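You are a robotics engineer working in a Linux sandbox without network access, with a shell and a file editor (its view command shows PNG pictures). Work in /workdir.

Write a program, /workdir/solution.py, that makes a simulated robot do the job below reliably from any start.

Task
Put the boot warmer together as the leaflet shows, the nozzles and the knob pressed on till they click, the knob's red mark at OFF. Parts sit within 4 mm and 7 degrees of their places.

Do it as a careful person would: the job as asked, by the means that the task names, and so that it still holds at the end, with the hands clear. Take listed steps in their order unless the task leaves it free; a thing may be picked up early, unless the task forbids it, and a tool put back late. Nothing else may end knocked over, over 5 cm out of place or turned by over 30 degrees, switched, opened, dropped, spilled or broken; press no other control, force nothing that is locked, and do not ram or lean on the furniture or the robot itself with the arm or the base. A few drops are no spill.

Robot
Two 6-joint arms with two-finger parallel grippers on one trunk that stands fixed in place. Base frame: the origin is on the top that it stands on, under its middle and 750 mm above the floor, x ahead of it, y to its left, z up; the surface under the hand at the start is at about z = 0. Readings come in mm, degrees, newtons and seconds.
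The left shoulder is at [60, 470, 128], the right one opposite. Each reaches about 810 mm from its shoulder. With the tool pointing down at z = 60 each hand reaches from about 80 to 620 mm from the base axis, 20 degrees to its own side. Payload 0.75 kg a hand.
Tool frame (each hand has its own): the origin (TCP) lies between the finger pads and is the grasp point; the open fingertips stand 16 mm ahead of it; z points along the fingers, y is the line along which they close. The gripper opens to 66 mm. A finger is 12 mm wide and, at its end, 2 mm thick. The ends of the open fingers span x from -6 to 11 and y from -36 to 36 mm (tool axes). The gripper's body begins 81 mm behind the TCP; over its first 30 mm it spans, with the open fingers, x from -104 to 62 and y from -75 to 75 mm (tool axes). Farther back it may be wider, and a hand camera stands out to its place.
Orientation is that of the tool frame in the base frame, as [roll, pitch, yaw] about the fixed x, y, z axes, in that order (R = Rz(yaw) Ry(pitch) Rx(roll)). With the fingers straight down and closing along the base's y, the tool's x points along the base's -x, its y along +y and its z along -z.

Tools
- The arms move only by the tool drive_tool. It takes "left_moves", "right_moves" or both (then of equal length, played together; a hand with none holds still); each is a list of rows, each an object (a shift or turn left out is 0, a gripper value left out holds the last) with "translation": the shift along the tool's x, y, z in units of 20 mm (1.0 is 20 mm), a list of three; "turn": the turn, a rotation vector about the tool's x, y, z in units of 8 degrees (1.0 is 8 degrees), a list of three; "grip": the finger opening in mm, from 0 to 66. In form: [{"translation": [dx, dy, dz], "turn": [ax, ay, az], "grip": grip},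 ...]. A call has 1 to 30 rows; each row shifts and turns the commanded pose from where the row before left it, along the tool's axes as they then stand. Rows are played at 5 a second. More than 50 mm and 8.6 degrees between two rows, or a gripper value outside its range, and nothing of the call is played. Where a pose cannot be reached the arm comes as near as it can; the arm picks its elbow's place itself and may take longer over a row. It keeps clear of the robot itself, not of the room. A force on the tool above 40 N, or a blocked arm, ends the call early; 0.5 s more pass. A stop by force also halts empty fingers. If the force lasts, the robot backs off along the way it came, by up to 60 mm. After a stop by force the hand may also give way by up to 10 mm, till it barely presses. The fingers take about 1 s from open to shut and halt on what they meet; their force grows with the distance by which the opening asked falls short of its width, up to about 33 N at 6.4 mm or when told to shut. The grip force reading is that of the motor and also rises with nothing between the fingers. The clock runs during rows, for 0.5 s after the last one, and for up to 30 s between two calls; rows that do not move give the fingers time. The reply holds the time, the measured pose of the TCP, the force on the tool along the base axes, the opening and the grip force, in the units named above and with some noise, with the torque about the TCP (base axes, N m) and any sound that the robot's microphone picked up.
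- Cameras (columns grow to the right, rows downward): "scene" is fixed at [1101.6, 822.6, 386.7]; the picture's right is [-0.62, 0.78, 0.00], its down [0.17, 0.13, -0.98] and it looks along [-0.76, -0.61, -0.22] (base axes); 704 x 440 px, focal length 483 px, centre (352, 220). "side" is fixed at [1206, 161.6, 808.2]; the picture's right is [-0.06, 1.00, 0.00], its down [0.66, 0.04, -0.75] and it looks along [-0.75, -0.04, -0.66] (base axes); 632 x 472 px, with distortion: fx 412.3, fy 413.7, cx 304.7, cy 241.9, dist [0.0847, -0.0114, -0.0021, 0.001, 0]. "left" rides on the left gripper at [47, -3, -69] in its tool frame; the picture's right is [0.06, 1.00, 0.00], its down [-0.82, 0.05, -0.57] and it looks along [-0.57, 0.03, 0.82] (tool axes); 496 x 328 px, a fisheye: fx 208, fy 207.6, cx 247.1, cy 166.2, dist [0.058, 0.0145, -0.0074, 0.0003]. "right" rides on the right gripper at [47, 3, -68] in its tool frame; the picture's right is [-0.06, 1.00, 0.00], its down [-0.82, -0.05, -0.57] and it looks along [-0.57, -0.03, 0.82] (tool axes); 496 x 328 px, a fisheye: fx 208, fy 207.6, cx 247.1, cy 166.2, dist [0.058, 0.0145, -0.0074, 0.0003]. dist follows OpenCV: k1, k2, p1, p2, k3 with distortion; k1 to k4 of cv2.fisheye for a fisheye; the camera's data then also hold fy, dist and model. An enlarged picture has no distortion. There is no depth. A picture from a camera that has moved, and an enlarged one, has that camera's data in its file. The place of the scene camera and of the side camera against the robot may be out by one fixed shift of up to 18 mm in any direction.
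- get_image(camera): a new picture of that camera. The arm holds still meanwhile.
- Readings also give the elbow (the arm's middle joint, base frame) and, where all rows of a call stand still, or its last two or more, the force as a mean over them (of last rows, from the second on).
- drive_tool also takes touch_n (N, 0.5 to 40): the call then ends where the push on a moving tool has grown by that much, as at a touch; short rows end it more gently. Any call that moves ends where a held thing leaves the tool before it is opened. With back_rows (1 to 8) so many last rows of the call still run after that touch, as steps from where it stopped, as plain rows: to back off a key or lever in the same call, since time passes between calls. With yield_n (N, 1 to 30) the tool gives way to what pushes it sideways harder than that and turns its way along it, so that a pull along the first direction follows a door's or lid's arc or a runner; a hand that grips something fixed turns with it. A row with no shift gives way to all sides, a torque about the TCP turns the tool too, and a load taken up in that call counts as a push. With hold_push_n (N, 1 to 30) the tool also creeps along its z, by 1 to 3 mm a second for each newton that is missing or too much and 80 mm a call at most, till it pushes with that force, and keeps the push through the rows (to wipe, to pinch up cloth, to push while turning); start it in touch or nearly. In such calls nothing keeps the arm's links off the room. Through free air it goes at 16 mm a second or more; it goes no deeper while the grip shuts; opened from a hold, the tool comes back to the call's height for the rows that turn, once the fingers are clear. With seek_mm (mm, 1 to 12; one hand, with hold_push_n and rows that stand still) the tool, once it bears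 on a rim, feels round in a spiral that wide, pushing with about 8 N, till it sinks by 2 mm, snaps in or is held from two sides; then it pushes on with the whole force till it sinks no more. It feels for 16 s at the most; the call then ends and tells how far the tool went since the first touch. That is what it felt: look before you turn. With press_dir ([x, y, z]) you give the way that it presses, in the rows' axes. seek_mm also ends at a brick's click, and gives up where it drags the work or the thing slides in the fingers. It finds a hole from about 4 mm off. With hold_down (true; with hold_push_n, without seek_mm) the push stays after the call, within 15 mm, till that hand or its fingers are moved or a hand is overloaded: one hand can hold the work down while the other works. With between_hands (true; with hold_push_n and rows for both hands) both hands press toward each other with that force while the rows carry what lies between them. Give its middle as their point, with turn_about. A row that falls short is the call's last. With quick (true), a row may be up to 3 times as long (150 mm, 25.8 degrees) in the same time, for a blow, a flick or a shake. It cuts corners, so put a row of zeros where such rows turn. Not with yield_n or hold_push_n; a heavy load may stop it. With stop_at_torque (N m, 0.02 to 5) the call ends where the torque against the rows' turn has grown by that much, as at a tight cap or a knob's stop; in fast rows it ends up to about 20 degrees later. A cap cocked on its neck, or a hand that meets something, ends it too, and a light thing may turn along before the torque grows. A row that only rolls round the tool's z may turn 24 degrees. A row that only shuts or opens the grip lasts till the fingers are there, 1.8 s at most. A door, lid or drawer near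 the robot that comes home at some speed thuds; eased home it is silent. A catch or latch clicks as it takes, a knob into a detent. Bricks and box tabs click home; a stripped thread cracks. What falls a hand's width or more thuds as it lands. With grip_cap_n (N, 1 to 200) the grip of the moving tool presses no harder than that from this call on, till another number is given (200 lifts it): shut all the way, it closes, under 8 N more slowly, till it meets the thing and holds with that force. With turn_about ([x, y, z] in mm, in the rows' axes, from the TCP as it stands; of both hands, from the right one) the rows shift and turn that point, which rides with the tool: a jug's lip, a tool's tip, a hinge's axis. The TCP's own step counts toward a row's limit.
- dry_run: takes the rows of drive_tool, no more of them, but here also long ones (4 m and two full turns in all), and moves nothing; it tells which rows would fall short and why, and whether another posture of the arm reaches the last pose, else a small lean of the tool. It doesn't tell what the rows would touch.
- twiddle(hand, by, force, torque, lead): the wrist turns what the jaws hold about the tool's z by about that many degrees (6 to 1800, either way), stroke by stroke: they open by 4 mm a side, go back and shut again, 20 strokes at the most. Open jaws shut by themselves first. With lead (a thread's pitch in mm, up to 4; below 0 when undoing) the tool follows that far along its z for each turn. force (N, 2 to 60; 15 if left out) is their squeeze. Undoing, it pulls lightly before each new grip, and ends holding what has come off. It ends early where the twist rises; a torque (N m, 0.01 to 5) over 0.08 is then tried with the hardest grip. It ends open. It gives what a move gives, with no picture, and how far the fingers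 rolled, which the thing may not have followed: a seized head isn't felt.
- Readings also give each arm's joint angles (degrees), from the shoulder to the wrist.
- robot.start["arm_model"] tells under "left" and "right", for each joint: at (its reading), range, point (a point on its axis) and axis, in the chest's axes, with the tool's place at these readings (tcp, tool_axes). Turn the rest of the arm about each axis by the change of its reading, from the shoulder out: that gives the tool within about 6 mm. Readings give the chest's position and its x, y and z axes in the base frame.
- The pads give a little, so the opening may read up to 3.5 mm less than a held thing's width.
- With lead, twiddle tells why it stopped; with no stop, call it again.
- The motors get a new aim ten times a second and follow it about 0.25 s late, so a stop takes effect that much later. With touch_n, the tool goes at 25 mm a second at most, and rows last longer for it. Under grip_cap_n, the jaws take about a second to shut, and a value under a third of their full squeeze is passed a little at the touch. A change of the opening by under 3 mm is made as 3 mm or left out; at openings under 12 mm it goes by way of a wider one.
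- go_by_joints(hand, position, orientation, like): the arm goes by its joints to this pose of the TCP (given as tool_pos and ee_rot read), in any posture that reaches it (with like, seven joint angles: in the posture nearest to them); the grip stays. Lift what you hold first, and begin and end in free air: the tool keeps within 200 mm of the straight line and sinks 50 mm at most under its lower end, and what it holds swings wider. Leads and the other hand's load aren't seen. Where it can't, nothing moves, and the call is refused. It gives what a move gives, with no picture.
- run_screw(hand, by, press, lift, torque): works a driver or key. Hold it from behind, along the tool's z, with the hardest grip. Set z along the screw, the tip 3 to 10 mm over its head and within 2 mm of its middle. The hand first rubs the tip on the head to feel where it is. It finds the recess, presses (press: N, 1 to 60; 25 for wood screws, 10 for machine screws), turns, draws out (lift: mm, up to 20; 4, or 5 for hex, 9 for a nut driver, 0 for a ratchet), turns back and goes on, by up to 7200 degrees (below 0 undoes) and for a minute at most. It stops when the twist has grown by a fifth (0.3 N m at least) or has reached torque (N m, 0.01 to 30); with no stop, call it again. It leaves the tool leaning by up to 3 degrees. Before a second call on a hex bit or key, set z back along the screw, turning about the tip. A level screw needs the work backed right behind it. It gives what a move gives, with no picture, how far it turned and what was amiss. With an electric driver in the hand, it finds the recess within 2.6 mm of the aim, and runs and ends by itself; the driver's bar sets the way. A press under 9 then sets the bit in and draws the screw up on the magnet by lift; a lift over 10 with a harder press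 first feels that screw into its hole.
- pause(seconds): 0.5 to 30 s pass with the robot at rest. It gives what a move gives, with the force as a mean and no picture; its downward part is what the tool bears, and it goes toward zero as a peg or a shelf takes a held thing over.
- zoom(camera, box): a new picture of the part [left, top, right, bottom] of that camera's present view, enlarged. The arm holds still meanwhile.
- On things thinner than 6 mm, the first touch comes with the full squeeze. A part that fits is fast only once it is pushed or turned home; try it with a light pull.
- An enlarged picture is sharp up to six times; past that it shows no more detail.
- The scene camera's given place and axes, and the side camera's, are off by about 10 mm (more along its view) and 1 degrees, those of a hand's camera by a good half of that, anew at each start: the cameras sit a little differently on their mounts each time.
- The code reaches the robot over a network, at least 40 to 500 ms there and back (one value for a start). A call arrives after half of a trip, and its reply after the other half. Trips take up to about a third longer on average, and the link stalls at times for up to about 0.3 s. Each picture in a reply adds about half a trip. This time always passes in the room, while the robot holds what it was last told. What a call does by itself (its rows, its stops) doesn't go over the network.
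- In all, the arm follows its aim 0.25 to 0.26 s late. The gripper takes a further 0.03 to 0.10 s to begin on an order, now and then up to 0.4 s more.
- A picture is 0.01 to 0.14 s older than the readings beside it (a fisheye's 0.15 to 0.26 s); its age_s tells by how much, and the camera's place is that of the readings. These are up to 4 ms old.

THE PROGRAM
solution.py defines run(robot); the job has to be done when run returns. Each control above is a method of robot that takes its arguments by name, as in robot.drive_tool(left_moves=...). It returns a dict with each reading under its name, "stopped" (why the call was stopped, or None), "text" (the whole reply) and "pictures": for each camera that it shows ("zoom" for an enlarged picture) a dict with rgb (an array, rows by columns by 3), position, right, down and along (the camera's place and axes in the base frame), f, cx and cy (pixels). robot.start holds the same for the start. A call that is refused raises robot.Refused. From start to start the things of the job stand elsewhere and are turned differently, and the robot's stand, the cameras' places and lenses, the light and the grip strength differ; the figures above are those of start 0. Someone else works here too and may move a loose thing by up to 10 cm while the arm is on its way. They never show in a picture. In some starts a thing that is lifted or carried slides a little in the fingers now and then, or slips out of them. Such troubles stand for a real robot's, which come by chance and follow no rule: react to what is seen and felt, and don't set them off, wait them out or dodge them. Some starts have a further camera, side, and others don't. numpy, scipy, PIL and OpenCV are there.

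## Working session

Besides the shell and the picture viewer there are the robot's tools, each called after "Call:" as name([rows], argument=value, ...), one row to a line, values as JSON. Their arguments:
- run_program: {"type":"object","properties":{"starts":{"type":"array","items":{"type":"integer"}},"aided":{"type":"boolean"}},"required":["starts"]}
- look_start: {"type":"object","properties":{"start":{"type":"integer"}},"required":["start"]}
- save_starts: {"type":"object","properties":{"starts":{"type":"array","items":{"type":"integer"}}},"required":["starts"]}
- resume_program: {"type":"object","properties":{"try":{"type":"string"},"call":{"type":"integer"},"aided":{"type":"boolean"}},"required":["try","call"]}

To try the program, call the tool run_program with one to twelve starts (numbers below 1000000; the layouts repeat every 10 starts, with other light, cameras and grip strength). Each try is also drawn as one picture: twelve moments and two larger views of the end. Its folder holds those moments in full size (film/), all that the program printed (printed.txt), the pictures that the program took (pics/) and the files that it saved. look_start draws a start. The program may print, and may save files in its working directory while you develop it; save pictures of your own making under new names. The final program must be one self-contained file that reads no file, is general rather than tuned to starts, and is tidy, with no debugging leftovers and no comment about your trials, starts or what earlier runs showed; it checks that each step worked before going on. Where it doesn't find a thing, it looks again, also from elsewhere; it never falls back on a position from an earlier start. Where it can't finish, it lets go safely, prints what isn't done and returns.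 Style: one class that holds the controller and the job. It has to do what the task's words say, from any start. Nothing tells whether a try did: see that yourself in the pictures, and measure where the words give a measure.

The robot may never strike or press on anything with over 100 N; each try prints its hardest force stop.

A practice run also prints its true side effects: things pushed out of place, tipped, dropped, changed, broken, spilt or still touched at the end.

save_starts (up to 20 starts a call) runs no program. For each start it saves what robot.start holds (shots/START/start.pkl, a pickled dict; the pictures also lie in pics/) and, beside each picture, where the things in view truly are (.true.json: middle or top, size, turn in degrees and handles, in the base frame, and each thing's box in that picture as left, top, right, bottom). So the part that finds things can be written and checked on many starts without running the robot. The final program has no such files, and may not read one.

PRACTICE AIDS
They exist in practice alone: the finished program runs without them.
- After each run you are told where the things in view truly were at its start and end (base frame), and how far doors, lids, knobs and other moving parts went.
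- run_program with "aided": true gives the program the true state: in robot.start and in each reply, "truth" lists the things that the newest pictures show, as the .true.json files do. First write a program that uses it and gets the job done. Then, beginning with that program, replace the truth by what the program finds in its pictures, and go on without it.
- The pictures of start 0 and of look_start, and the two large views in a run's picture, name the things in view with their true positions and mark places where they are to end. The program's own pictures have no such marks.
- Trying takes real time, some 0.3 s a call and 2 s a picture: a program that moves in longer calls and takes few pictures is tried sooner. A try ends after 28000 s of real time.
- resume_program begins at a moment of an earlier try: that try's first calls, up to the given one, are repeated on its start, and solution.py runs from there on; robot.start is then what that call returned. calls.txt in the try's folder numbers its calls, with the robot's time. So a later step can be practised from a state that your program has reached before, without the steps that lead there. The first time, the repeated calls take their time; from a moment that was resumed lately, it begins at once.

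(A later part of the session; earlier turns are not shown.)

```bash
cd /workdir && cat x_dev.py x4.py ov.py tr.py; awk '$1>=460 && $1<=590' runs/022_start16/dev.txt | cut -c1-230
```

```text
def draw(v,things,others=(),s=1,col=(255,0,255),im=None):
    if im is None: im=cv2.resize(v.rgb[:,:,::-1],None,fx=s,fy=s,interpolation=cv2.INTER_CUBIC)
    X,u,n=visible_edges(v,things,others,6)
    for a in (u+0.5)*s-0.5: cv2.circle(im,(int(round(a[0]*8)),int(round(a[1]*8))),5,col,-1,cv2.LINE_AA,3)
    return im
class Dev(BootWarmerJob):
    count=0;first=0
    def say(self,*a):
        print(len(self.robot.log)-1+self.first,'%.0f'%self.reply['t'],*a,file=self.out,flush=True)
    def note(self,tag,views=(),part=None,fit=None,seat=None,**k):
        o=''
        if fit: o+=' score %.2f n%d'%(fit.score,fit.count)
        if fit and tag in('pick','hold','joint','seated'):
            c=middle_of(part);o+=' moved %s %s'%(carry(fit.motion,[c])[0]-c,turn_of(fit.motion[:3,:3])/DEG)
        if seat:
            r=inverse(seat_pose(seat))@part.pose;o+=' vs seat %s lean %s'%(r[:3,3],r[:2,2]/DEG)+(' yaw %.1f'%(np.arctan2(r[1,0],r[0,0])/DEG) if part.model is KNOB else '')
        if 'goal' in k:
            a=k['arm'];g=gap(k['goal']@k['grasp'],self.tool(a)@k['grasp']);o+=' off %s %s F %s op %.1f'%(g[:3],g[3:]/DEG,a.force,a.opening)
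        if 'told' in k: o+=' '+' | '.join(l for l in k['told'].split('\n') if any(w in l for w in('sound','click','hear','micro')))
        if 'way' in k:
            w=k['way'];o+=' %s m%.1f at %s%s'%(w.part.model.name,w.merit,middle_of(w.part).round(),'' if standing(w.part) else 'L')
            if np.isfinite(w.merit):
                h=w.holds[0];o+=' %s %s tilt%.0f%s z%.0f b%.0f sk%.0f op%.0f q%s'%(w.arm.side,'seat' if w.seat else 'PINCH',np.arccos(-h[2,2])/DEG,' flip' if h[2,0]>0 else '',aim_of(h)[2],np.linalg.norm(h[:3,3]-aim_of(h)),np.arcsin(abs(h[2,1]))/DEG,w.opening,(posture(w.arm.shoulder,w.part.pose@h)/DEG).round())
        if 'text' in k: o+=' '+str(k['text'])
        if views: o+=' #%d'%self.count
        for v in views:
            im=draw(v,[part],self.solids_but(part,*[a.held for a in self.arms],*[p for p in self.parts if p.model is part.model and np.linalg.norm(middle_of(p)-middle_of(part))<30]))
            if seat: im=draw(v,[seat.host],solids_of([part]),col=(0,255,255),im=im)
            cv2.putText(im,'%d %s'%(self.count,tag),(4,20),0,0.7,(0,0,255),2)
            cv2.imwrite('n%03d.jpg'%self.count,im);self.count+=1
        self.say(tag+o)
    def advance(self,model):
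        self.keep('s%d.pkl'%(len(self.robot.log)-1+self.first));super().advance(model)
    def keep(self,name):
        st={k:v for k,v in vars(self).items() if k not in('robot','reply','out','sightings')};st['sightings']=[]
        pickle.dump(st,open(name,'wb'))
    @classmethod
    def resumed(cls,rb,path,n=None):
        j=cls.__new__(cls);j.robot=rb;j.reply=rb.start;j.out=open('dev.txt','w');j.restore(path)
        if n is not None: j.lenses=pickle.load(open('/workdir/shots/%d/start.pkl'%n,'rb'))['pictures']
        return j
    def restore(self,path):
        st=pickle.load(open(path,'rb'));models={m.name:m for m in KIT+(BASE,BOARD,LEAFLET)}
        self.__dict__.update(st)
        for t in self.furniture()+self.parts: t.model=models[t.model.name]
        self.first=int(''.join(c for c in path.split('/')[-1] if c.isdigit()))
RESUME=None
def run(robot):
    import traceback
    rb=Spy(robot)
    try:
        if RESUME: j=Dev.resumed(rb,RESUME)
        else:
            j=Dev(rb);j.out=open('dev.txt','w')
            j.survey();j.say([(p.model.name[:5],round(float(p.merit),2)) for p in j.parts],list(j.fixed))
        j.work();j.tidy_up();print('undone',[m.name for m in j.undone()],'cpu %.0f'%time.process_time())
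    except Exception: print(traceback.format_exc()[-900:])
    finally:
        for name,kw,r in rb.log[1:]: r.pop('pictures',None)
        rb.save()
import sys,cv2,numpy as np,glob
d=glob.glob('/workdir/runs/'+sys.argv[1]+'*')[0];H=int(sys.argv[2]);ims=[]
for n in sys.argv[3:]:
    i=cv2.imread(d+'/n%03d.jpg'%int(n));ims.append(cv2.resize(i,(int(i.shape[1]*H/i.shape[0]),H),interpolation=cv2.INTER_AREA))
rows=[[]]
for i in ims:
    if sum(x.shape[1] for x in rows[-1])+i.shape[1]>1800: rows.append([])
    rows[-1].append(i)
rows=[np.hstack(r) for r in rows];W=max(r.shape[1] for r in rows)
cv2.imwrite('/workdir/tmp/a.jpg',np.vstack([np.pad(r,((0,0),(0,W-r.shape[1]),(0,0))) for r in rows]))
import pickle,sys,glob
import numpy as np
# usage: tr.py RUN first last [name]  -> changes of true places
d=glob.glob('/workdir/runs/'+sys.argv[1]+'*')[0];log=pickle.load(open(d+'/log.pkl','rb'));a,b=int(sys.argv[2]),int(sys.argv[3]);pat=sys.argv[4] if len(sys.argv)>4 else ''
seen=set()
for k,(n,kw,r) in enumerate(log):
    new=[]
    for t in r.get('truth') or []:
        key=(t['name'],tuple(t['centre']),t.get('tilt'))
        if key not in seen and pat in t['name']: new.append('%s %s y%d t%d'%(t['name'][:5],[int(c) for c in t['centre']],t.get('yaw',0),t.get('tilt',0)))
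        seen.add(key)
    if a<=k<=b and (new or r.get('stopped')):
        s=[x[:-6] for x in kw if x.endswith('_moves')]
        print(k,(r[s[0]+'_tool_pos'],r[s[0]+'_wrist_force'],r[s[0]+'_opening']) if s else n,r.get('stopped') or '',*new)
460 991 push 3 off [ 0.11 -0.52  1.42] [-0.32 -0.16  0.15] F [-2.7  0.6  4.2] op 30.4 
461 992 push 7 off [ 0.12 -0.52  1.32] [-0.25 -0.22  0.12] F [ 1.5 -0.4  8.4] op 30.4 
465 997 seated score 0.82 n152 moved [ 0.34 -0.18  0.63] [ 0.18 -0.67  0.  ] vs seat [ 0.99 -0.88  0.64] lean [-0.6   0.35] #102
465 997 plan boot nozzle m-0.9 at [ 275. -182.   35.]L right seat tilt45 z42 b0 sk0 op66 q[ 29.  11. 131.  64.  51.  50.]
470 1016 pick score 0.12 n185 moved [ 8.63  4.59 -3.68] [-6.57 -2.55 10.82] #103
470 1016 TROUBLE the boot nozzle is no longer where it was
481 1040 track base 0.5 score 0.55 n1126
481 1040 track board 0.3 score 0.79 n934
481 1040 track leaflet 2.1 score 0.93 n128
481 1040 stock [('mitte', 1.51), ('knob', 1.46), ('short', 0.96), ('short', 1.1), ('boot ', 0.42), ('long ', 1.37), ('mitte', 1.53), ('long ', 1.3), ('boot ', 1.39)]
481 1040 plan boot nozzle m-0.8 at [ 312. -168.   34.]L right seat tilt45 z42 b0 sk0 op66 q[ 28.  17. 121.  59.  54.  56.]
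484 1057 pick score 0.82 n182 moved [2.11 0.61 1.48] [1.53 0.57 0.16] #104
488 1066 soft (48.4, 6.7)
489 1068 soft (48.4, 6.9)
490 1069 firm (48.0, 31.1)
490 1069 grip off [ 0.83 -0.13 -0.95] [-0.08 -0.3   0.2 ] F [-0.5 -0.4  0. ] op 48.0
492 1072 hold score 0.85 n145 moved [ 1.19 -0.27 -0.58] [-0.51 -0.12 -0.05] #105
496 1085 hold score 0.85 n99 moved [ 0.28 -0.6  -0.64] [ 0.09 -0.06  0.03] #106
496 1085 hand score 0.72 n70 vs seat [-0.67  0.02 32.39] lean [0.46 0.06] #107
498 1085 joint score 0.65 n210 moved [-0.38 -0.45  0.79] [-0.12  0.12  0.  ] vs seat [-0.11 -0.38 33.18] lean [0.33 0.16] #108
505 1094 hold score 0.87 n94 moved [ 0.02 -0.2  -0.13] [ 0.14 -0.11  0.01] #110
505 1094 hand score 0.77 n57 vs seat [-0.04 -0.98 24.52] lean [ 0.36 -0.26] #111
507 1094 joint score 0.74 n205 moved [-0.14 -0.09  0.18] [ 0.07 -0.08 -0.  ] vs seat [ 0.02 -1.07 24.7 ] lean [ 0.44 -0.34] #112
513 1104 above off [-0.56 -0.97 21.92] [ 0.09 -0.24 -0.22] F [-1.2 -1.9 -2.3] op 48.0
514 1106 entry off [ 1.4   1.35 11.68] [ 0.84 -0.82  0.13] F [0.7 0.6 3.3] op 48.0 
516 1110 push 3 off [ 0.57 -0.03  6.28] [ 0.88 -0.66  0.02] F [-0.7 -0.7  4.1] op 48.0 
517 1111 push 7 off [0.08 0.06 6.09] [ 0.74 -0.73  0.05] F [-0.1  1.  10.6] op 48.0 
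518 1112 push 11 off [-0.51 -0.55  5.09] [ 0.53 -0.48  0.08] F [-0.2  0.5 11.7] op 48.0 
519 1114 push 15 off [-0.62 -0.55  4.89] [ 0.47 -0.5   0.15] F [ 0.5  0.7 14. ] op 48.0 
520 1115 push 18 off [-0.43 -0.33  3.98] [ 0.64 -0.49  0.14] F [ 1.8  3.  21.4] op 48.0 
521 1116 push 22 off [-0.72 -0.63  2.58] [ 0.36 -0.41  0.21] F [ 0.8  2.  18.9] op 48.0 
522 1117 push 26 off [-0.92 -1.04 -0.01] [ 0.07 -0.01  0.13] F [ 0.   1.5 26.7] op 48.0 heard: snap
526 1122 seated score 0.82 n154 moved [3.85 1.07 2.04] [-0.1   0.31 -0.  ] vs seat [-1.33  3.55  2.06] lean [-0.12  0.3 ] #114
526 1122 plan boot nozzle m-5.6 at [343. 210.  25.]L left seat tilt105 z42 b6 sk0 op66 q[-42.  25.  96.  -3.  76. 138.]
531 1147 pick score 0.67 n382 moved [-1.64  0.35 -0.28] [ 0.    0.03 -0.17] #115
536 1157 soft (47.7, 7.5)
537 1159 soft (47.7, 6.9)
538 1160 firm (47.1, 32.3)
538 1160 grip off [-0.4  -0.9  -0.08] [-0.05 -0.1   0.33] F [-1.1  1.  -0.5] op 47.1
540 1163 hold score 0.71 n428 moved [-0.2   0.81  0.34] [ 0.35  0.05 -0.19] #116
544 1176 hold score 0.49 n173 moved [-1.02 -3.03 -2.28] [-15.87   7.76   0.86] #117
544 1176 hand score 0.62 n39 vs seat [ 9.35  7.18 29.23] lean [-15.45  -8.14] #118
546 1176 joint score 0.32 n396 moved [-0.03  0.18 -0.04] [ 0.06 -0.03 -0.  ] vs seat [ 9.24  6.99 29.18] lean [-15.39  -8.11] #119
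553 1186 hold score 0.41 n190 moved [ 2.11 -0.36 -4.74] [ 1.61 -4.96  0.41] #122
553 1186 hand score 0.68 n66 vs seat [-2.85  2.64 21.48] lean [ 4.89 -2.11] #123
555 1186 joint score 0.33 n410 moved [0.05 1.4  0.19] [-0.33 -0.57 -0.04] vs seat [-3.85  1.87 21.71] lean [ 5.16 -2.71] #124
561 1195 above off [-0.53  0.04 21.14] [0.16 0.46 0.42] F [ 0.2 -0.3 -0.9] op 47.1
562 1198 entry off [-2.   -0.81 14.16] [-0.84  0.04 -0.14] F [-2.9  0.9  5.7] op 47.1 
564 1202 push 3 off [-1.24  0.41 14.19] [-1.23 -0.73 -0.04] F [-4.1  1.2  9.5] op 47.1 
565 1203 push 7 off [-1.14  0.31 14.09] [-1.25 -0.72 -0.04] F [ 1.4 -0.9 15.5] op 47.1 
566 1204 push 11 off [-1.14  0.31 13.99] [-1.2  -0.62 -0.05] F [-1.3 -0.3 19.3] op 47.1 
567 1206 push 15 off [-1.25  0.21 13.89] [-1.15 -0.52 -0.07] F [ 0.8 -1.  22.8] op 47.1 
568 1207 push 18 off [-1.25  0.11 13.59] [-1.04 -0.31 -0.08] F [ 1.4 -1.3 25.6] op 47.1 
569 1208 push 22 off [-1.15  0.62 12.99] [-1.06 -0.53 -0.05] F [-0.5  0.2 28.6] op 47.1 
570 1209 push 26 off [-0.45  1.94  9.9 ] [-1.09 -1.68  0.1 ] F [-2.3  2.9 29.5] op 47.4 
571 1210 push 30 off [-0.25  2.04  9.8 ] [-1.04 -1.59  0.14] F [ 2.   0.6 37. ] op 47.1 
575 1215 seated score 0.18 n135 moved [ 0.74  3.6  -6.66] [ 1.92 -0.17  0.02] vs seat [-3.25 -3.21 -6.76] lean [1.24 1.47] #127
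576 1215 seated score 0.19 n177 moved [-4.54 -1.03 -2.69] [-0.21 -1.91  0.  ] vs seat [ 3.53 -1.08 -2.52] lean [ 1.44 -1.27] #128
577 1215 seated score 0.24 n129 moved [-3.74  2.88 -1.3 ] [-1.57  1.28  0.01] vs seat [ 2.51 -4.19 -1.28] lean [-1.95 -0.55] #129
577 1215 TROUBLE the boot nozzle is not to be seen in its place
589 1241 track base 0.4 score 0.55 n1126
589 1241 track board 0.3 score 0.80 n931
589 1241 track leaflet 2.4 score 0.64 n216
589 1241 stock [('mitte', 1.47), ('knob', 1.4), ('short', 0.92), ('short', 1.07), ('long ', 1.17), ('mitte', 1.59), ('long ', 1.19), ('boot ', 0.45), ('boot ', 1.44)]
```

```bash
cd /workdir && python3 ov.py 022_start16 420 115 116 117 118 119 120 122 123 124 125 127 129 && python3 tr.py 022_start16 440 590 boot
```

```text
488 ([320.4, -175.0, 33.9], [1.0, -0.3, -0.3], 48.4)  boot  [315, -166, 34] y21 t90
491 ([321.7, -175.0, 72.6], [-0.4, -1.1, -1.6], 48.0)  boot  [316, -166, 72] y21 t90
493 ([358.0, -82.7, 299.5], [-3.9, -2.6, -1.5], 48.0)  boot  [353, -80, 292] y88 t46
494 ([355.3, 2.9, 296.7], [1.1, 2.3, 0.5], 48.0)  boot  [357, 2, 287] y140 t1
495 ([353.6, 5.6, 277.9], [-0.5, 1.0, -1.1], 48.0)  boot  [355, 5, 268] y140 t1
499 ([352.4, 5.8, 268.7], [0.6, 0.0, -2.0], 48.0)  boot  [353, 5, 259] y140 t1
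500 ([353.8, 5.5, 272.0], [0.1, 0.1, -0.1], 48.0)  boot  [355, 5, 262] y140 t1
501 ([352.9, 5.9, 269.5], [-0.3, -0.6, -1.3], 48.0)  boot  [354, 5, 260] y140 t1
502 ([353.6, 6.7, 275.5], [1.4, 2.6, 0.3], 48.0)  boot  [355, 6, 266] y140 t1
503 ([353.0, 6.4, 272.4], [-0.7, -0.5, -1.5], 48.0)  boot  [354, 5, 263] y140 t1
504 ([352.4, 5.3, 269.4], [0.0, -0.7, -1.9], 48.0)  boot  [353, 4, 260] y140 t1
509 ([351.7, 6.2, 269.7], [0.7, 0.0, -1.3], 48.0)  boot  [353, 5, 260] y140 t1
510 ([354.0, 4.5, 269.7], [1.3, 1.5, 0.2], 48.0)  boot  [355, 4, 260] y139 t1
511 ([353.4, 5.7, 270.8], [1.6, 2.1, 1.3], 48.0)  boot  [355, 5, 261] y140 t1
512 ([353.6, 4.8, 270.0], [-0.4, -0.2, -0.4], 48.0)  boot  [355, 4, 261] y139 t1
513 ([353.0, 4.5, 266.6], [-1.2, -1.9, -2.3], 48.0)  boot  [354, 4, 257] y139 t0
514 ([354.6, 6.1, 256.4], [0.7, 0.6, 3.3], 48.0)  boot  [355, 5, 247] y140 t1
515 ([355.2, 5.4, 251.4], [1.5, 1.8, 0.7], 48.0)  boot  [356, 5, 242] y140 t1
516 ([354.4, 5.3, 251.0], [-0.7, -0.7, 4.1], 48.0)  boot  [355, 5, 242] y140 t1
518 ([353.3, 4.8, 249.8], [-0.2, 0.5, 11.7], 48.0)  boot  [354, 4, 240] y140 t1
520 ([353.4, 5.0, 248.7], [1.8, 3.0, 21.4], 48.0)  boot  [354, 4, 239] y140 t1
521 ([353.1, 4.7, 247.3], [0.8, 2.0, 18.9], 48.0)  boot  [354, 4, 238] y140 t1
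522 ([352.9, 4.3, 244.7], [0.0, 1.5, 26.7], 48.0)  boot  [353, 4, 236] y140 t0
524 ([353.2, 5.2, 246.2], [0.6, 1.2, 0.4], 66.0)  boot  [354, 4, 236] y140 t0
539 ([334.2, 207.8, 72.0], [1.9, -1.4, 0.4], 47.1)  boot  [342, 211, 66] y-90 t90
540 zoom  boot  [343, 211, 66] y-90 t90
541 ([402.8, 183.0, 276.4], [-5.1, 0.1, -1.2], 47.1)  boot  [396, 183, 268] y11 t44
542 ([496.9, 146.1, 291.2], [3.3, -0.9, -0.3], 47.1)  boot  [493, 139, 281] y22 t0
543 ([496.4, 147.7, 278.6], [-3.0, 1.0, -0.5], 47.1)  boot  [493, 140, 269] y22 t0
547 ([498.5, 153.2, 283.1], [2.0, -0.2, 0.2], 47.1)  boot  [496, 148, 272] y23 t16
548 ([492.4, 146.3, 281.4], [-3.6, 1.4, -1.4], 47.1)  boot  [490, 142, 270] y20 t17
549 ([493.9, 144.7, 275.1], [4.0, -1.9, -0.3], 47.1)  boot  [491, 140, 264] y19 t17
550 ([494.0, 145.5, 274.4], [4.6, -2.0, 0.3], 47.1)  boot  [492, 141, 263] y19 t17
551 ([492.9, 145.6, 276.4], [2.9, -0.7, -0.2], 47.1)  boot  [491, 141, 265] y20 t17
552 ([492.3, 146.0, 277.5], [2.7, -0.6, 0.1], 47.1)  boot  [490, 141, 266] y20 t17
556 ([491.1, 146.7, 277.8], [-2.0, 1.2, -1.0], 47.1)  boot  [488, 142, 266] y20 t14
557 ([492.3, 146.4, 276.9], [-3.6, 0.6, -0.8], 47.1)  boot  [489, 141, 266] y19 t14
558 ([492.6, 146.3, 280.2], [-1.3, 0.6, -0.7], 47.1)  boot  [490, 141, 269] y19 t14
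559 ([492.7, 146.2, 280.4], [0.4, 0.1, -0.9], 47.1)  boot  [490, 141, 269] y19 t15
561 ([493.1, 146.0, 277.1], [0.2, -0.3, -0.9], 47.1)  boot  [490, 141, 266] y19 t15
562 ([491.4, 146.0, 270.0], [-2.9, 0.9, 5.7], 47.1)  boot  [488, 141, 259] y19 t14
563 ([492.5, 146.4, 269.9], [-2.3, 0.1, 9.6], 47.1)  boot  [489, 141, 259] y19 t13
564 ([492.1, 146.5, 270.1], [-4.1, 1.2, 9.5], 47.1)  boot  [489, 141, 259] y19 t14
565 ([492.2, 146.4, 270.0], [1.4, -0.9, 15.5], 47.1)  boot  [354, 5, 236] y140 t0
568 ([492.1, 146.2, 269.5], [1.4, -1.3, 25.6], 47.1)  boot  [488, 141, 259] y19 t13
569 ([492.2, 146.7, 268.9], [-0.5, 0.2, 28.6], 47.1)  boot  [488, 141, 258] y19 t11
570 ([492.9, 148.0, 265.8], [-2.3, 2.9, 29.5], 47.4)  boot  [489, 142, 256] y20 t2
571 ([493.1, 148.1, 265.7], [2.0, 0.6, 37.0], 47.1)  boot  [442, 53, 45] y45 t0
572 ([493.0, 148.7, 266.2], [-0.5, 0.0, -0.6], 47.1)  boot  [490, 143, 256] y20 t2
573 ([493.0, 148.7, 266.1], [1.6, -1.2, -0.6], 66.0)  boot  [495, 176, 241] y13 t44
574 ([517.6, 198.7, 264.4], [-1.0, 0.1, -0.8], 66.0)  boot  [497, 174, 241] y11 t44
578 ([385.5, 455.9, 390.0], [2.4, 0.4, 1.5], 66.0)  boot  [496, 174, 241] y11 t44
```

View /workdir/tmp/a.jpg

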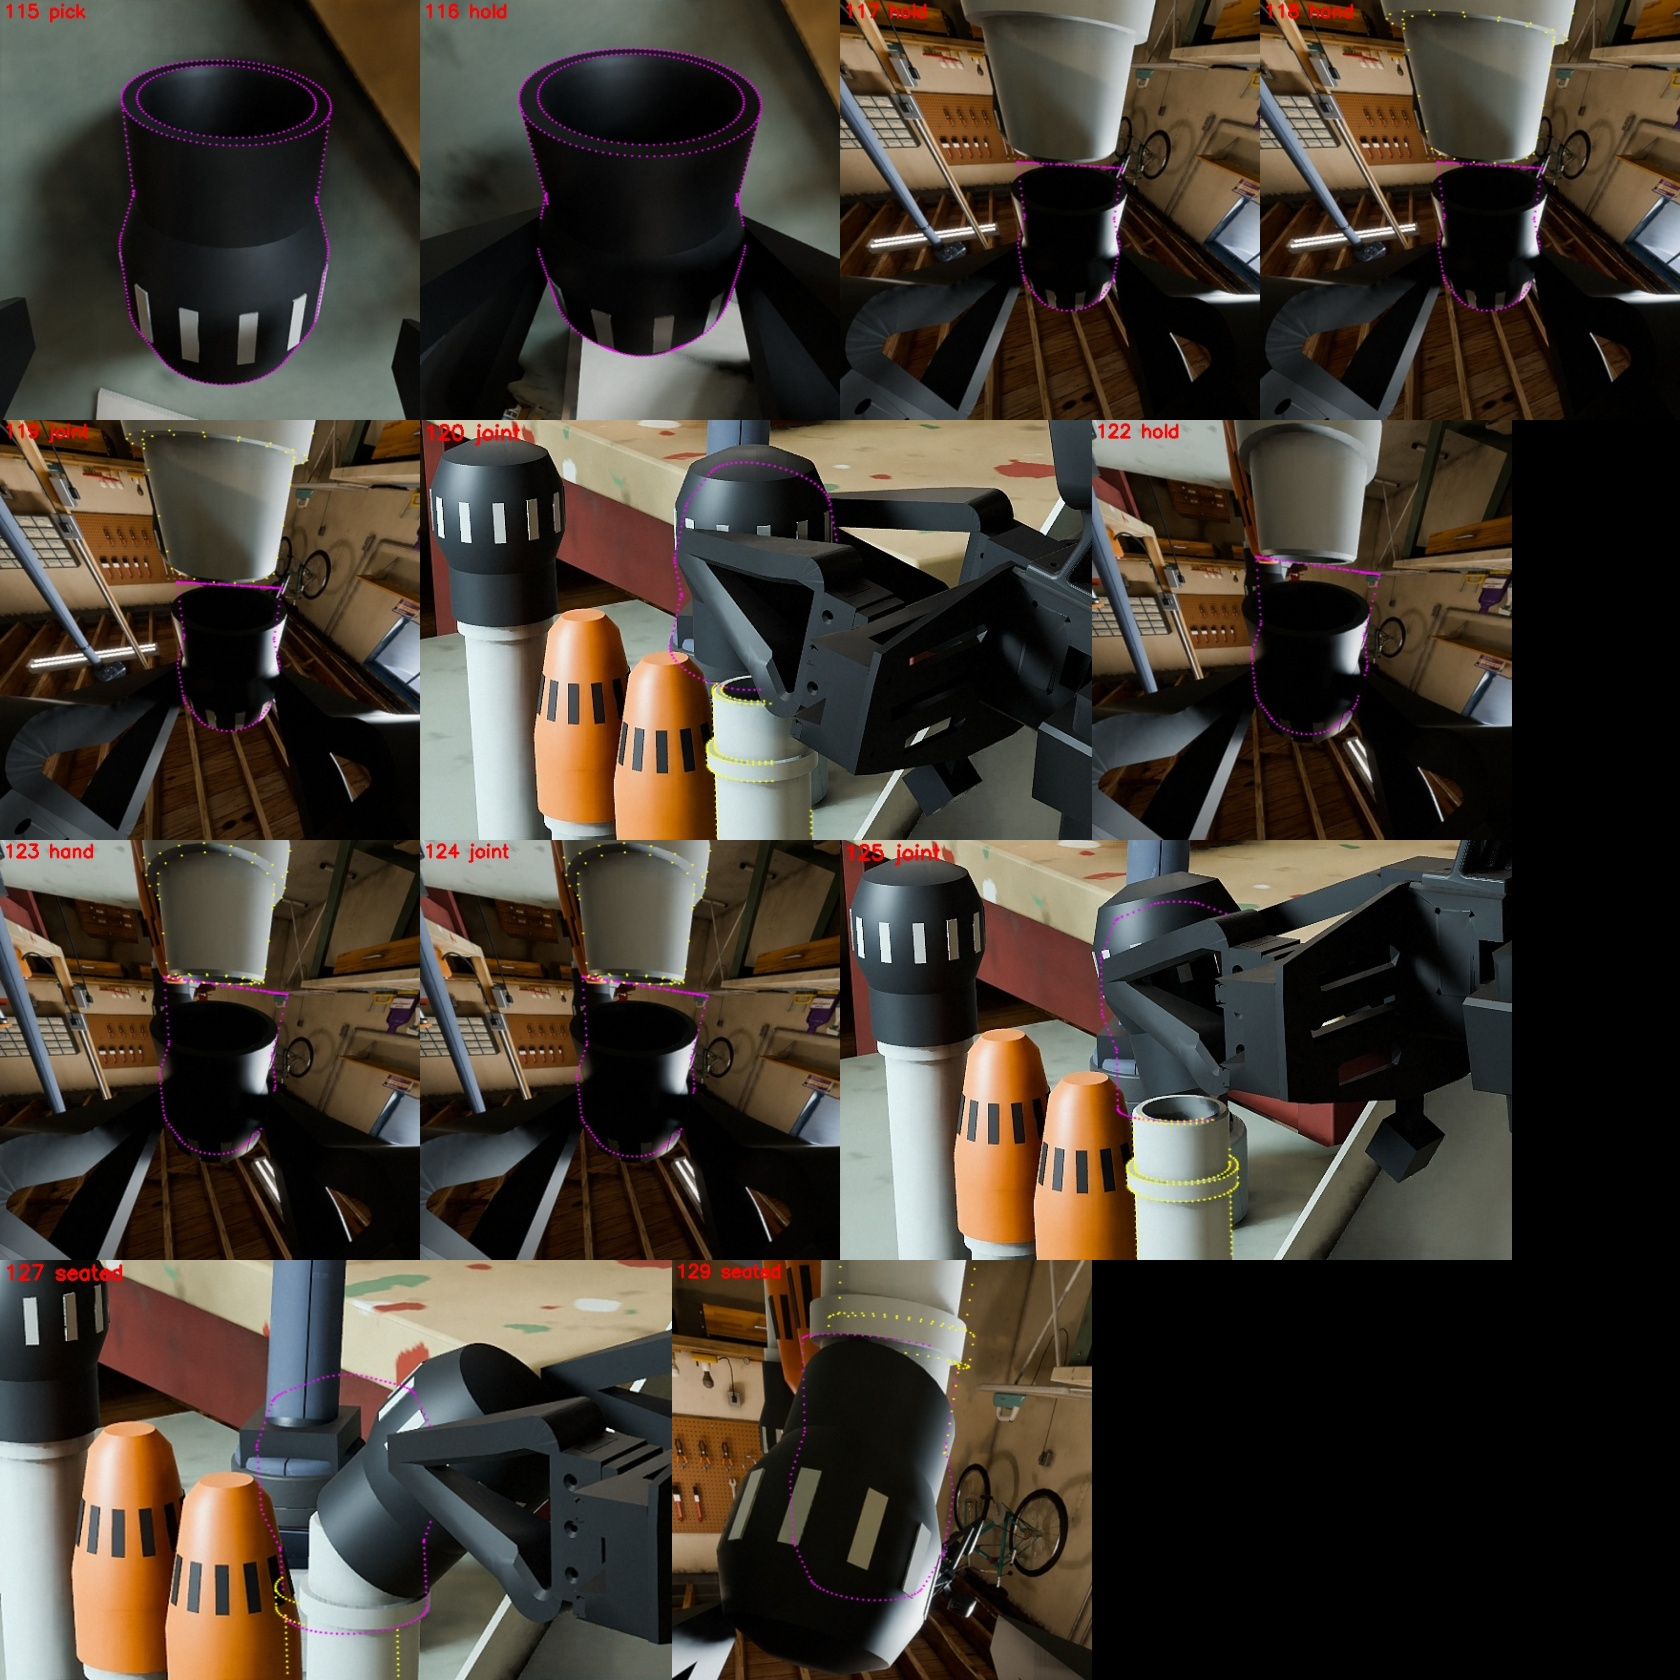

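```bash
cd /workdir && nproc && ls runs && cat src/d_vision.py src/e_find.py
```

```text
2
002_start4
003_start6
004_start8
005_start8
006_start8
007_start8
008_start8
009_start3
010_start3
011_start3
012_start0
012_start1
012_start12
012_start3
012_start4
012_start5
012_start6
012_start7
012_start8
012_start9
013_start0
013_start1
013_start4
014_start5
014_start8
014_start9
015_start9
016_start9
017_start12
018_start12
019_start12
020_start12
021_start3
021_start6
021_start7
022_start16
022_start5
022_start7


# ---------------------------------------------------------------- pictures

def camera_pose(picture):
    u, _, w = np.linalg.svd(np.array([picture["right"], picture["down"], picture["along"]]).T)
    return pose(u @ w, picture["position"])


def lens_pixel(picture, rays):
    """Where rays, in the camera's axes, fall in a camera's plain picture, with its distortion."""
    k = picture.get("dist", np.zeros(4))
    off = np.linalg.norm(rays[..., :2], axis=-1, keepdims=True)
    if picture.get("model") == "fisheye":
        r = np.arctan2(off, rays[..., 2:])
    else:
        r = np.minimum(off / np.maximum(rays[..., 2:], 1e-6), 1.5)
    return (picture["cx"], picture["cy"]) + \
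        picture["f"] * unit(rays[..., :2]) * r * (1 + k[0] * r ** 2 + k[1] * r ** 4)


def make_view(picture, correction, blockers):
    """An enlarged picture with its camera's true pose, and the solids of the robot that may hide things."""
    light = np.sqrt(picture["rgb"].astype(np.float32) + 40) / 6
    grey = cv2.GaussianBlur(light.mean(2), (0, 0), 0.7)
    colour = 1.3 * cv2.GaussianBlur(light[..., ::2] - light[..., 1:2], (0, 0), 1.0)
    read = camera_pose(picture)
    return Record(rgb=picture["rgb"], layers=np.dstack([grey, colour]), size=np.array(grey.shape[::-1]), maps={},
                  f=picture["f"], centre=np.array([picture["cx"], picture["cy"]]) - 0.5,
                  read=read, pose=correction @ read, blockers=blockers)


def project(view, points):
    local = (points - view.pose[:3, 3]) @ view.pose[:3, :3]
    return view.centre + view.f * local[..., :2] / np.maximum(local[..., 2:], 1e-3)


def inside(view, pixels, border=2):
    return ((pixels > border) & (pixels < view.size - 1 - border)).all(-1)


def seen(view, points, solids=()):
    return inside(view, project(view, points)) & ~hidden(view.blockers + list(solids), points, view.pose[:3, 3])


def packed(image):
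    """A map of values from -1 to 1, kept in hundredths and with a border of zeros."""
    return np.pad((100 * image).astype(np.int8), 1)


def sample(image, pixels, layer=0):
    """A packed map's values at the pixels, and zero outside it."""
    height, width = image.shape[-2:]
    x, y = ((pixels[..., k] + 1.5).clip(0, size - 1).astype(np.int32) for k, size in enumerate((width, height)))
    return image.take((layer * height + y) * width + x) * np.float32(0.01)


def edge_map(view, blur):
    """For twelve directions across an edge, how much each pixel's neighbourhood looks like such an edge."""
    if blur not in view.maps:
        smooth = min(2.0, 0.3 * blur)
        layers = cv2.GaussianBlur(view.layers, (0, 0), smooth) if blur > 2 else view.layers
        gx, gy = (cv2.Sobel(layers, cv2.CV_32F, *order) * max(1, smooth + 0.3) / 8 for order in ((1, 0), (0, 1)))
        xx, xy, yy = (gx * gx).sum(2), (gx * gy).sum(2), (gy * gy).sum(2)
        spread = np.ones((2 * max(1, int(blur / 2)) - 1,) * 2, np.uint8)
        maps = []
        for angle in np.arange(12) * np.pi / 12:
            c, s = float(np.cos(angle)), float(np.sin(angle))
            across = np.maximum(c * c * xx + 2 * c * s * xy + s * s * yy, 0)
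            edge = np.maximum(np.sqrt(across) - 1.5 * np.sqrt(np.maximum(xx + yy - across, 0)), 0) ** 2
            edge = cv2.GaussianBlur(cv2.dilate(edge / (edge + 0.03 ** 2), spread), (0, 0), blur / 2)
            maps.append(packed(edge - 0.5 * cv2.blur(edge, (int(blur * 8) | 1,) * 2)))
        view.maps[blur] = np.stack(maps)
    return view.maps[blur]


def tint_map(view, tint):
    """How well each pixel's colour fits a tint, from 0 to 1, after the camera's colour cast is taken out."""
    if tint not in view.maps:
        rgb = np.log(cv2.GaussianBlur(view.rgb.astype(np.float32), (0, 0), 1.5) + 12)
        some = rgb[::4, ::4].reshape(-1, 3)
        bright = some[some.mean(1) > np.percentile(some.mean(1), 60)]
        rgb -= np.median(bright[bright[:, 0] - bright[:, 2] <= np.median(bright[:, 0] - bright[:, 2])], axis=0)
        red, blue, level = rgb[..., 0] - rgb[..., 1], rgb[..., 2] - rgb[..., 1], rgb.mean(2)
        fit = {"orange": np.minimum((red - 0.25) / 0.2, (-blue - 0.15) / 0.2),
               "green": np.minimum((0.02 - red) / 0.15, (-level - 0.2) / 0.3),
               "dark": np.minimum((-level - 0.55) / 0.4, (0.45 - np.hypot(red, blue)) / 0.2),
               "pale": np.minimum((level + 0.9) / 0.5, (0.36 - np.hypot(red - 0.04, blue)) / 0.14)}[tint]
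        view.maps[tint] = packed(fit.clip(0, 1))
    return view.maps[tint]


def direction_bin(normals):
    return np.round(np.arctan2(normals[..., 1], normals[..., 0]) * 12 / np.pi).astype(np.int32) % 12


def visible_edges(view, things, others, spacing):
    """Points on the things' edges that the view should show, their pixels and the directions across them."""
    eye, found = view.pose[:3, 3], []
    for t in things:
        local = carry(inverse(t.pose), [eye])[0]
        points, tangents = outline(t.model, local, spacing * np.linalg.norm(local) / view.f)
        found.append(np.hstack([carry(t.pose, points), tangents @ t.pose[:3, :3].T]))
    found = np.vstack(found)
    found = found[inside(view, project(view, found[:, :3]))]
    found = found[~hidden(solids_of(things) + list(others), found[:, :3], eye, -0.4)]
    found = found[~hidden(view.blockers, found[:, :3], eye, 1.0)]
    points, pixels = found[:, :3], project(view, found[:, :3])
    along = unit(project(view, points + 0.1 * found[:, 3:]) - pixels)
    return points, pixels, along[:, ::-1] * (-1, 1)


def edge_offsets(view, pixels, normals, reach):
    """The offsets and strengths of the picture's edges on a line across each predicted edge point."""
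    steps = np.arange(-reach - 1, reach + 1.01, 0.5)
    line = pixels[:, None] + steps[:, None] * normals[:, None]
    cuts = [(line + side * (normals[:, None, ::-1] * (1, -1))).astype(np.float32) for side in (-1.5, 0, 1.5)]
    values = sum(cv2.remap(view.layers, cut, None, cv2.INTER_LINEAR, borderMode=cv2.BORDER_REPLICATE) for cut in cuts)
    slope = np.linalg.norm(values[:, 2:] - values[:, :-2], axis=2) / 3
    before, slope, after = slope[:, :-2], slope[:, 1:-1], slope[:, 2:]
    peak = (slope >= before) & (slope > after)
    finer = 0.25 * (before - after) / np.minimum(before - 2 * slope + after, -1e-9)
    return steps[2:-2] + peak * finer, peak * slope ** 2 / (slope ** 2 + 0.03 ** 2)


def moved(things, motion):
    return [thing(t.model, motion @ t.pose) for t in things]


def motion_in(frame, step):
    """The rigid motion(s) that shift and turn by a step given in a frame's own axes."""
    return frame @ twist(step, np.zeros(3)) @ inverse(frame)


def pixel_rates(view, points, pixels, frame, spread):
    """How the points' pixels move, per spread, with each of the six motions of a frame."""
    nudged = project(view, carry(motion_in(frame, np.diag(spread) * 1e-4), points))
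    return np.moveaxis(nudged - pixels, 0, -1) / 1e-4


def rough_fit(views, things, frame, spread, others=(), blurs=(10, 5, 2.5)):
    """Searches, within the spread, for the motion that lays the things' edges on those in the views."""
    rng, tests = np.random.default_rng(0), []
    for view in views:
        points, pixels, normals = visible_edges(view, things, others, 12)
        if len(points):
            tests.append((view, points, direction_bin(normals), pixel_rates(view, points, pixels, frame, spread)))
    if not tests:
        return np.eye(4)
    rates = np.vstack([test[3] for test in tests])
    effect, axes = np.linalg.eigh(np.einsum("nij,nik->jk", rates, rates) / len(rates))
    steps = rng.normal(size=(2500, 6)) * rng.uniform(0.3, 1.3, (2500, 1))
    for blur in blurs:
        for shrink in (1.0, 1.5, 2.0):
            motions = motion_in(frame, steps * spread)
            score = sum(sample(edge_map(view, blur), project(view, carry(motions, points)), bins).sum(1)
                        for view, points, bins, _ in tests) / len(rates) - 0.002 * (steps ** 2).sum(1)
            best = steps[np.argsort(-score)[:20]]
            scatter = np.minimum(0.5, 0.6 * blur / shrink / np.sqrt(effect.clip(1e-9)))
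            steps = np.repeat(best, 30, 0) + rng.normal(size=(600, 6)) * scatter @ axes.T
            steps[::30] = best
    return motion_in(frame, best[0] * spread)


def fine_fit(views, things, frame, spread, others=(), start=np.eye(4), widths=(3, 1.5, 0.8)):
    """Refines such a motion. Tells too which share of the edges was found, and how sure the motion is."""
    local = inverse(frame) @ start @ frame
    step = np.r_[local[:3, 3], turn_of(local[:3, :3])] / spread
    fit = Record(motion=start, score=0.0, count=0, sureness=np.eye(6))
    for width in widths:
        found = []
        for view in views:
            points, pixels, normals = visible_edges(view, moved(things, fit.motion), others, 6)
            if len(points):
                rates = pixel_rates(view, points, pixels, fit.motion @ frame, spread)
                found.append((np.einsum("ni,nij->nj", normals, rates),
                              *edge_offsets(view, pixels, normals, int(3 * width + 2))))
        if not found:
            break
        rates, offsets, strengths = (np.vstack(part) for part in zip(*found))
        change = np.zeros(6)
        for _ in range(8):
            match = strengths * np.exp(-0.5 * ((offsets - (rates @ change)[:, None]) / width) ** 2)
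            total = match.sum(1)
            weighted = rates.T * (total / (total + 0.15) / (2 * width) ** 2)
            sureness = weighted @ rates + np.eye(6)
            change = np.linalg.solve(sureness, weighted @ ((match * offsets).sum(1) / (total + 1e-9)) - step)
        step += change
        fit = Record(motion=fit.motion @ motion_in(frame, change * spread), score=total.clip(0, 1).mean(),
                     count=len(total), sureness=sureness)
    return fit


def full_fit(views, things, frame, spread, others=(), blurs=(10, 5, 2.5)):
    return fine_fit(views, things, frame, spread, others, rough_fit(views, things, frame, spread, others, blurs))


def spread_of(shifts, turns):
    return np.r_[np.ones(3) * shifts, np.ones(3) * turns * DEG]


def level_spread(reach):
    return spread_of((reach, reach, 0.01), (0.01, 0.01, reach / 3))


def sweep(views, model, height, middle, blur, keep=4):
    """The likeliest level poses of a large thing within 450 mm of the middle."""
    reach = np.arange(-450, 451, 12)
    places = corners(reach + middle[0], reach + middle[1], (height,))
    found = []
    for yaw in np.arange(0, 360, 6) * DEG:
        rotation, score = about(2, yaw), np.zeros(len(places))
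        for view in views:
            eye = (view.pose[:3, 3] - (middle[0], middle[1], height)) @ rotation
            points, tangents = outline(model, eye, 22)
            shown = ~hidden(model.solids, points, eye, -0.4)
            points, tangents = points[shown] @ rotation.T, tangents[shown] @ rotation.T
            centred = points + (middle[0], middle[1], height)
            along = project(view, centred + 0.1 * tangents) - project(view, centred)
            tint = sample(tint_map(view, model.tint), project(view, places[:, None] + model.spots @ rotation.T))
            likely = np.flatnonzero(tint.mean(1) > 0.2)
            edges = sample(edge_map(view, blur), project(view, places[likely, None] + points),
                           direction_bin(along[:, ::-1] * (-1, 1)))
            score[likely] += edges.mean(1) + 0.15 * tint[likely].mean(1)
        found.append((score.max(), pose(rotation, places[score.argmax()])))
    peaks = [f for i, f in enumerate(found) if f[0] > 0 and f[0] >= max(found[i - 1][0], found[(i + 1) % 60][0])]
    return [at for _, at in sorted(peaks, key=lambda f: -f[0])[:keep]]


# ---------------------------------------------------------------- finding the parts

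def middle_of(part):
    return part.pose[:3, 3] + part.pose[:3, 2] * part.model.length / 2


def lowest(model, rise):
    """How far a part reaches below its middle when its axis rises by this sine."""
    radius, height = model.outer.T
    rise = np.asarray(rise)[..., None]
    return (radius * np.sqrt(1 - rise ** 2) - (height - model.length / 2) * rise).max(-1)


def looks_of(model):
    """Forty edge points, with tangents, about the part's middle, for each ten degrees between axis and eye."""
    middle, looks = model.length / 2 * UP, []
    for angle in np.arange(5, 180, 10) * DEG:
        eye = middle + 450 * about(1, angle) @ UP
        points, tangents = outline(model, eye, 3)
        shown = np.c_[points - middle, tangents][~hidden(model.solids, points, eye, -0.4)]
        looks.append(shown[np.linspace(0, len(shown) - 1, 40).astype(int)])
    return np.array(looks, np.float32)


def likeness(views, model, middles, axes, blur, screens):
    """How much the views look as if a part had these middles and axes: by colour, and by edges if blur is given."""
    looks, total, count = looks_of(model), np.zeros(len(middles)), np.full(len(middles), 0.7)
    spots = corners((0.6 * model.radius,), (0,), np.array((-0.3, 0, 0.3)) * model.length)
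    for view in views:
        shown = np.flatnonzero(seen(view, middles + 8 * UP, screens))
        axis, toward = axes[shown], unit(view.pose[:3, 3] - middles[shown])
        across = unit(np.cross(axis, toward))
        frames = pose(np.stack([np.cross(across, axis), across, axis], -1), middles[shown])
        count[shown] += 1
        total[shown] += 0.3 * sample(tint_map(view, model.tint), project(view, carry(frames, spots))).mean(1)
        if blur:
            look = looks[(np.arccos((axis * toward).sum(1).clip(-1, 0.999)) / DEG / 10.01).astype(int)]
            pixels = project(view, carry(frames, look[..., :3]))
            along = project(view, carry(frames, look[..., :3] + look[..., 3:])) - pixels
            total[shown] += sample(edge_map(view, blur), pixels, direction_bin(along[..., ::-1] * (-1, 1))).mean(1)
    return total / count


def distinct(places, scores, apart, keep):
    """The indices of the best scores, leaving out those near a better one."""
    order, chosen = np.argsort(-scores), []
    while len(order) and len(chosen) < keep:
        chosen.append(order[0])
        order = order[np.linalg.norm(places[order] - places[order[0]], axis=1) > apart]
    return np.array(chosen, int)


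def likely_poses(views, model, places, floor, screens, keep=6):
    """The likeliest poses of a part that stands or lies near one of the places (x, y)."""
    def rate(states, blur):
        rise = np.where(states[:, 3] > 0, np.sin(model.lean * DEG), 1.0)
        axes = np.c_[np.sqrt(1 - rise ** 2)[:, None] * np.c_[np.cos(states[:, 2]), np.sin(states[:, 2])], rise]
        middles = np.c_[states[:, :2], floor(states[:, :2]) + lowest(model, rise)]
        scores = [likeness(views, model, middles[k:k + 20000], axes[k:k + 20000], blur, screens)
                  for k in range(0, len(states), 20000)]
        return np.concatenate(scores), middles, axes

    rng = np.random.default_rng(0)
    ways = [(0, 0)] + [(yaw, 1) for yaw in np.arange(0, 360, 18) * DEG if model is not KNOB]
    states = np.vstack([np.c_[places, np.tile(way, (len(places), 1))] for way in ways])
    tint = rate(states, None)[0]
    states = states[tint >= 0.45 * tint.max()]
    for blur, kept, step in ((10, 120, 1.0), (5, 40, 0.5), (5, 20, 0.3), (2.5, keep, 0)):
        scores, middles, axes = rate(states, blur)
        best = distinct(np.c_[middles, 40 * axes], scores, 16, kept)
        if step:
            states = np.repeat(states[best], 30, 0)
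            states += rng.normal(size=states.shape) * (np.arange(len(states)) % 30 > 0)[:, None] * \
                step * np.array((4, 4, 7 * DEG, 0))
    return [pose(swing(UP, axes[k]), middles[k] - axes[k] * model.length / 2) for k in best]


def refit(views, part, spread, others, rough=()):
    """Moves a part's pose to where the views show it. The spread is given in the part's axes, about its middle."""
    frame = part.pose @ shift(part.model.length / 2 * UP)
    start = rough_fit(views, [part], frame, spread, others, rough) if rough else np.eye(4)
    fit = fine_fit(views, [part], frame, spread, others, start)
    fit.pose = fit.motion @ part.pose
    return fit


def resting_spread(part, reach):
    """How a part at rest may differ from its record: a standing one hardly leans or changes its height."""
    if part.pose[2, 2] > 0.9:
        return spread_of((reach, reach, 2), (1, 1, 0.01))
    return spread_of(reach, (1.5 * reach, 1.5 * reach, 0.01))


def clashes(part, solids):
    """Whether a part would lie well inside one of the solids."""
    middle = part.model.length / 2 * UP
    return clearance(solids, carry(part.pose, middle + (part.model.skin - middle) * (0.6, 0.6, 0.85)), 5.0).min() < 0


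def end_for_end(part):
    middle = shift(part.model.length / 2 * UP)
    return thing(part.model, part.pose @ middle @ pose(about(0, np.pi)) @ inverse(middle))


def mark_angle(views, knob, others):
    """The angle of the knob's red mark about its axis, and how plainly the views show it."""
    angles, redness = np.arange(180) * 2 * DEG, np.zeros(180)
    points = carry(knob.pose, rings([(r, KNOB.length) for r in (6, 7.5, 9, 10.5, 12)], 180))
    for view in views:
        shown = seen(view, points + UP, others)
        if shown.mean() > 0.6:
            pixels = project(view, points).astype(np.float32)
            colour = cv2.remap(view.layers, pixels[None], None, cv2.INTER_LINEAR)[0]
            red = ((colour[:, 1] - np.median(colour[shown, 1])) * shown).reshape(-1, 180).mean(0)
            redness += red / np.linalg.norm(view.pose[:3, 3] - points[0]) * view.f
    weight = (redness - 0.5 * redness.max()).clip(0) * (abs(wrap(angles - angles[redness.argmax()])) < 30 * DEG)
    return np.angle(weight @ np.exp(1j * angles)), redness.max()
```

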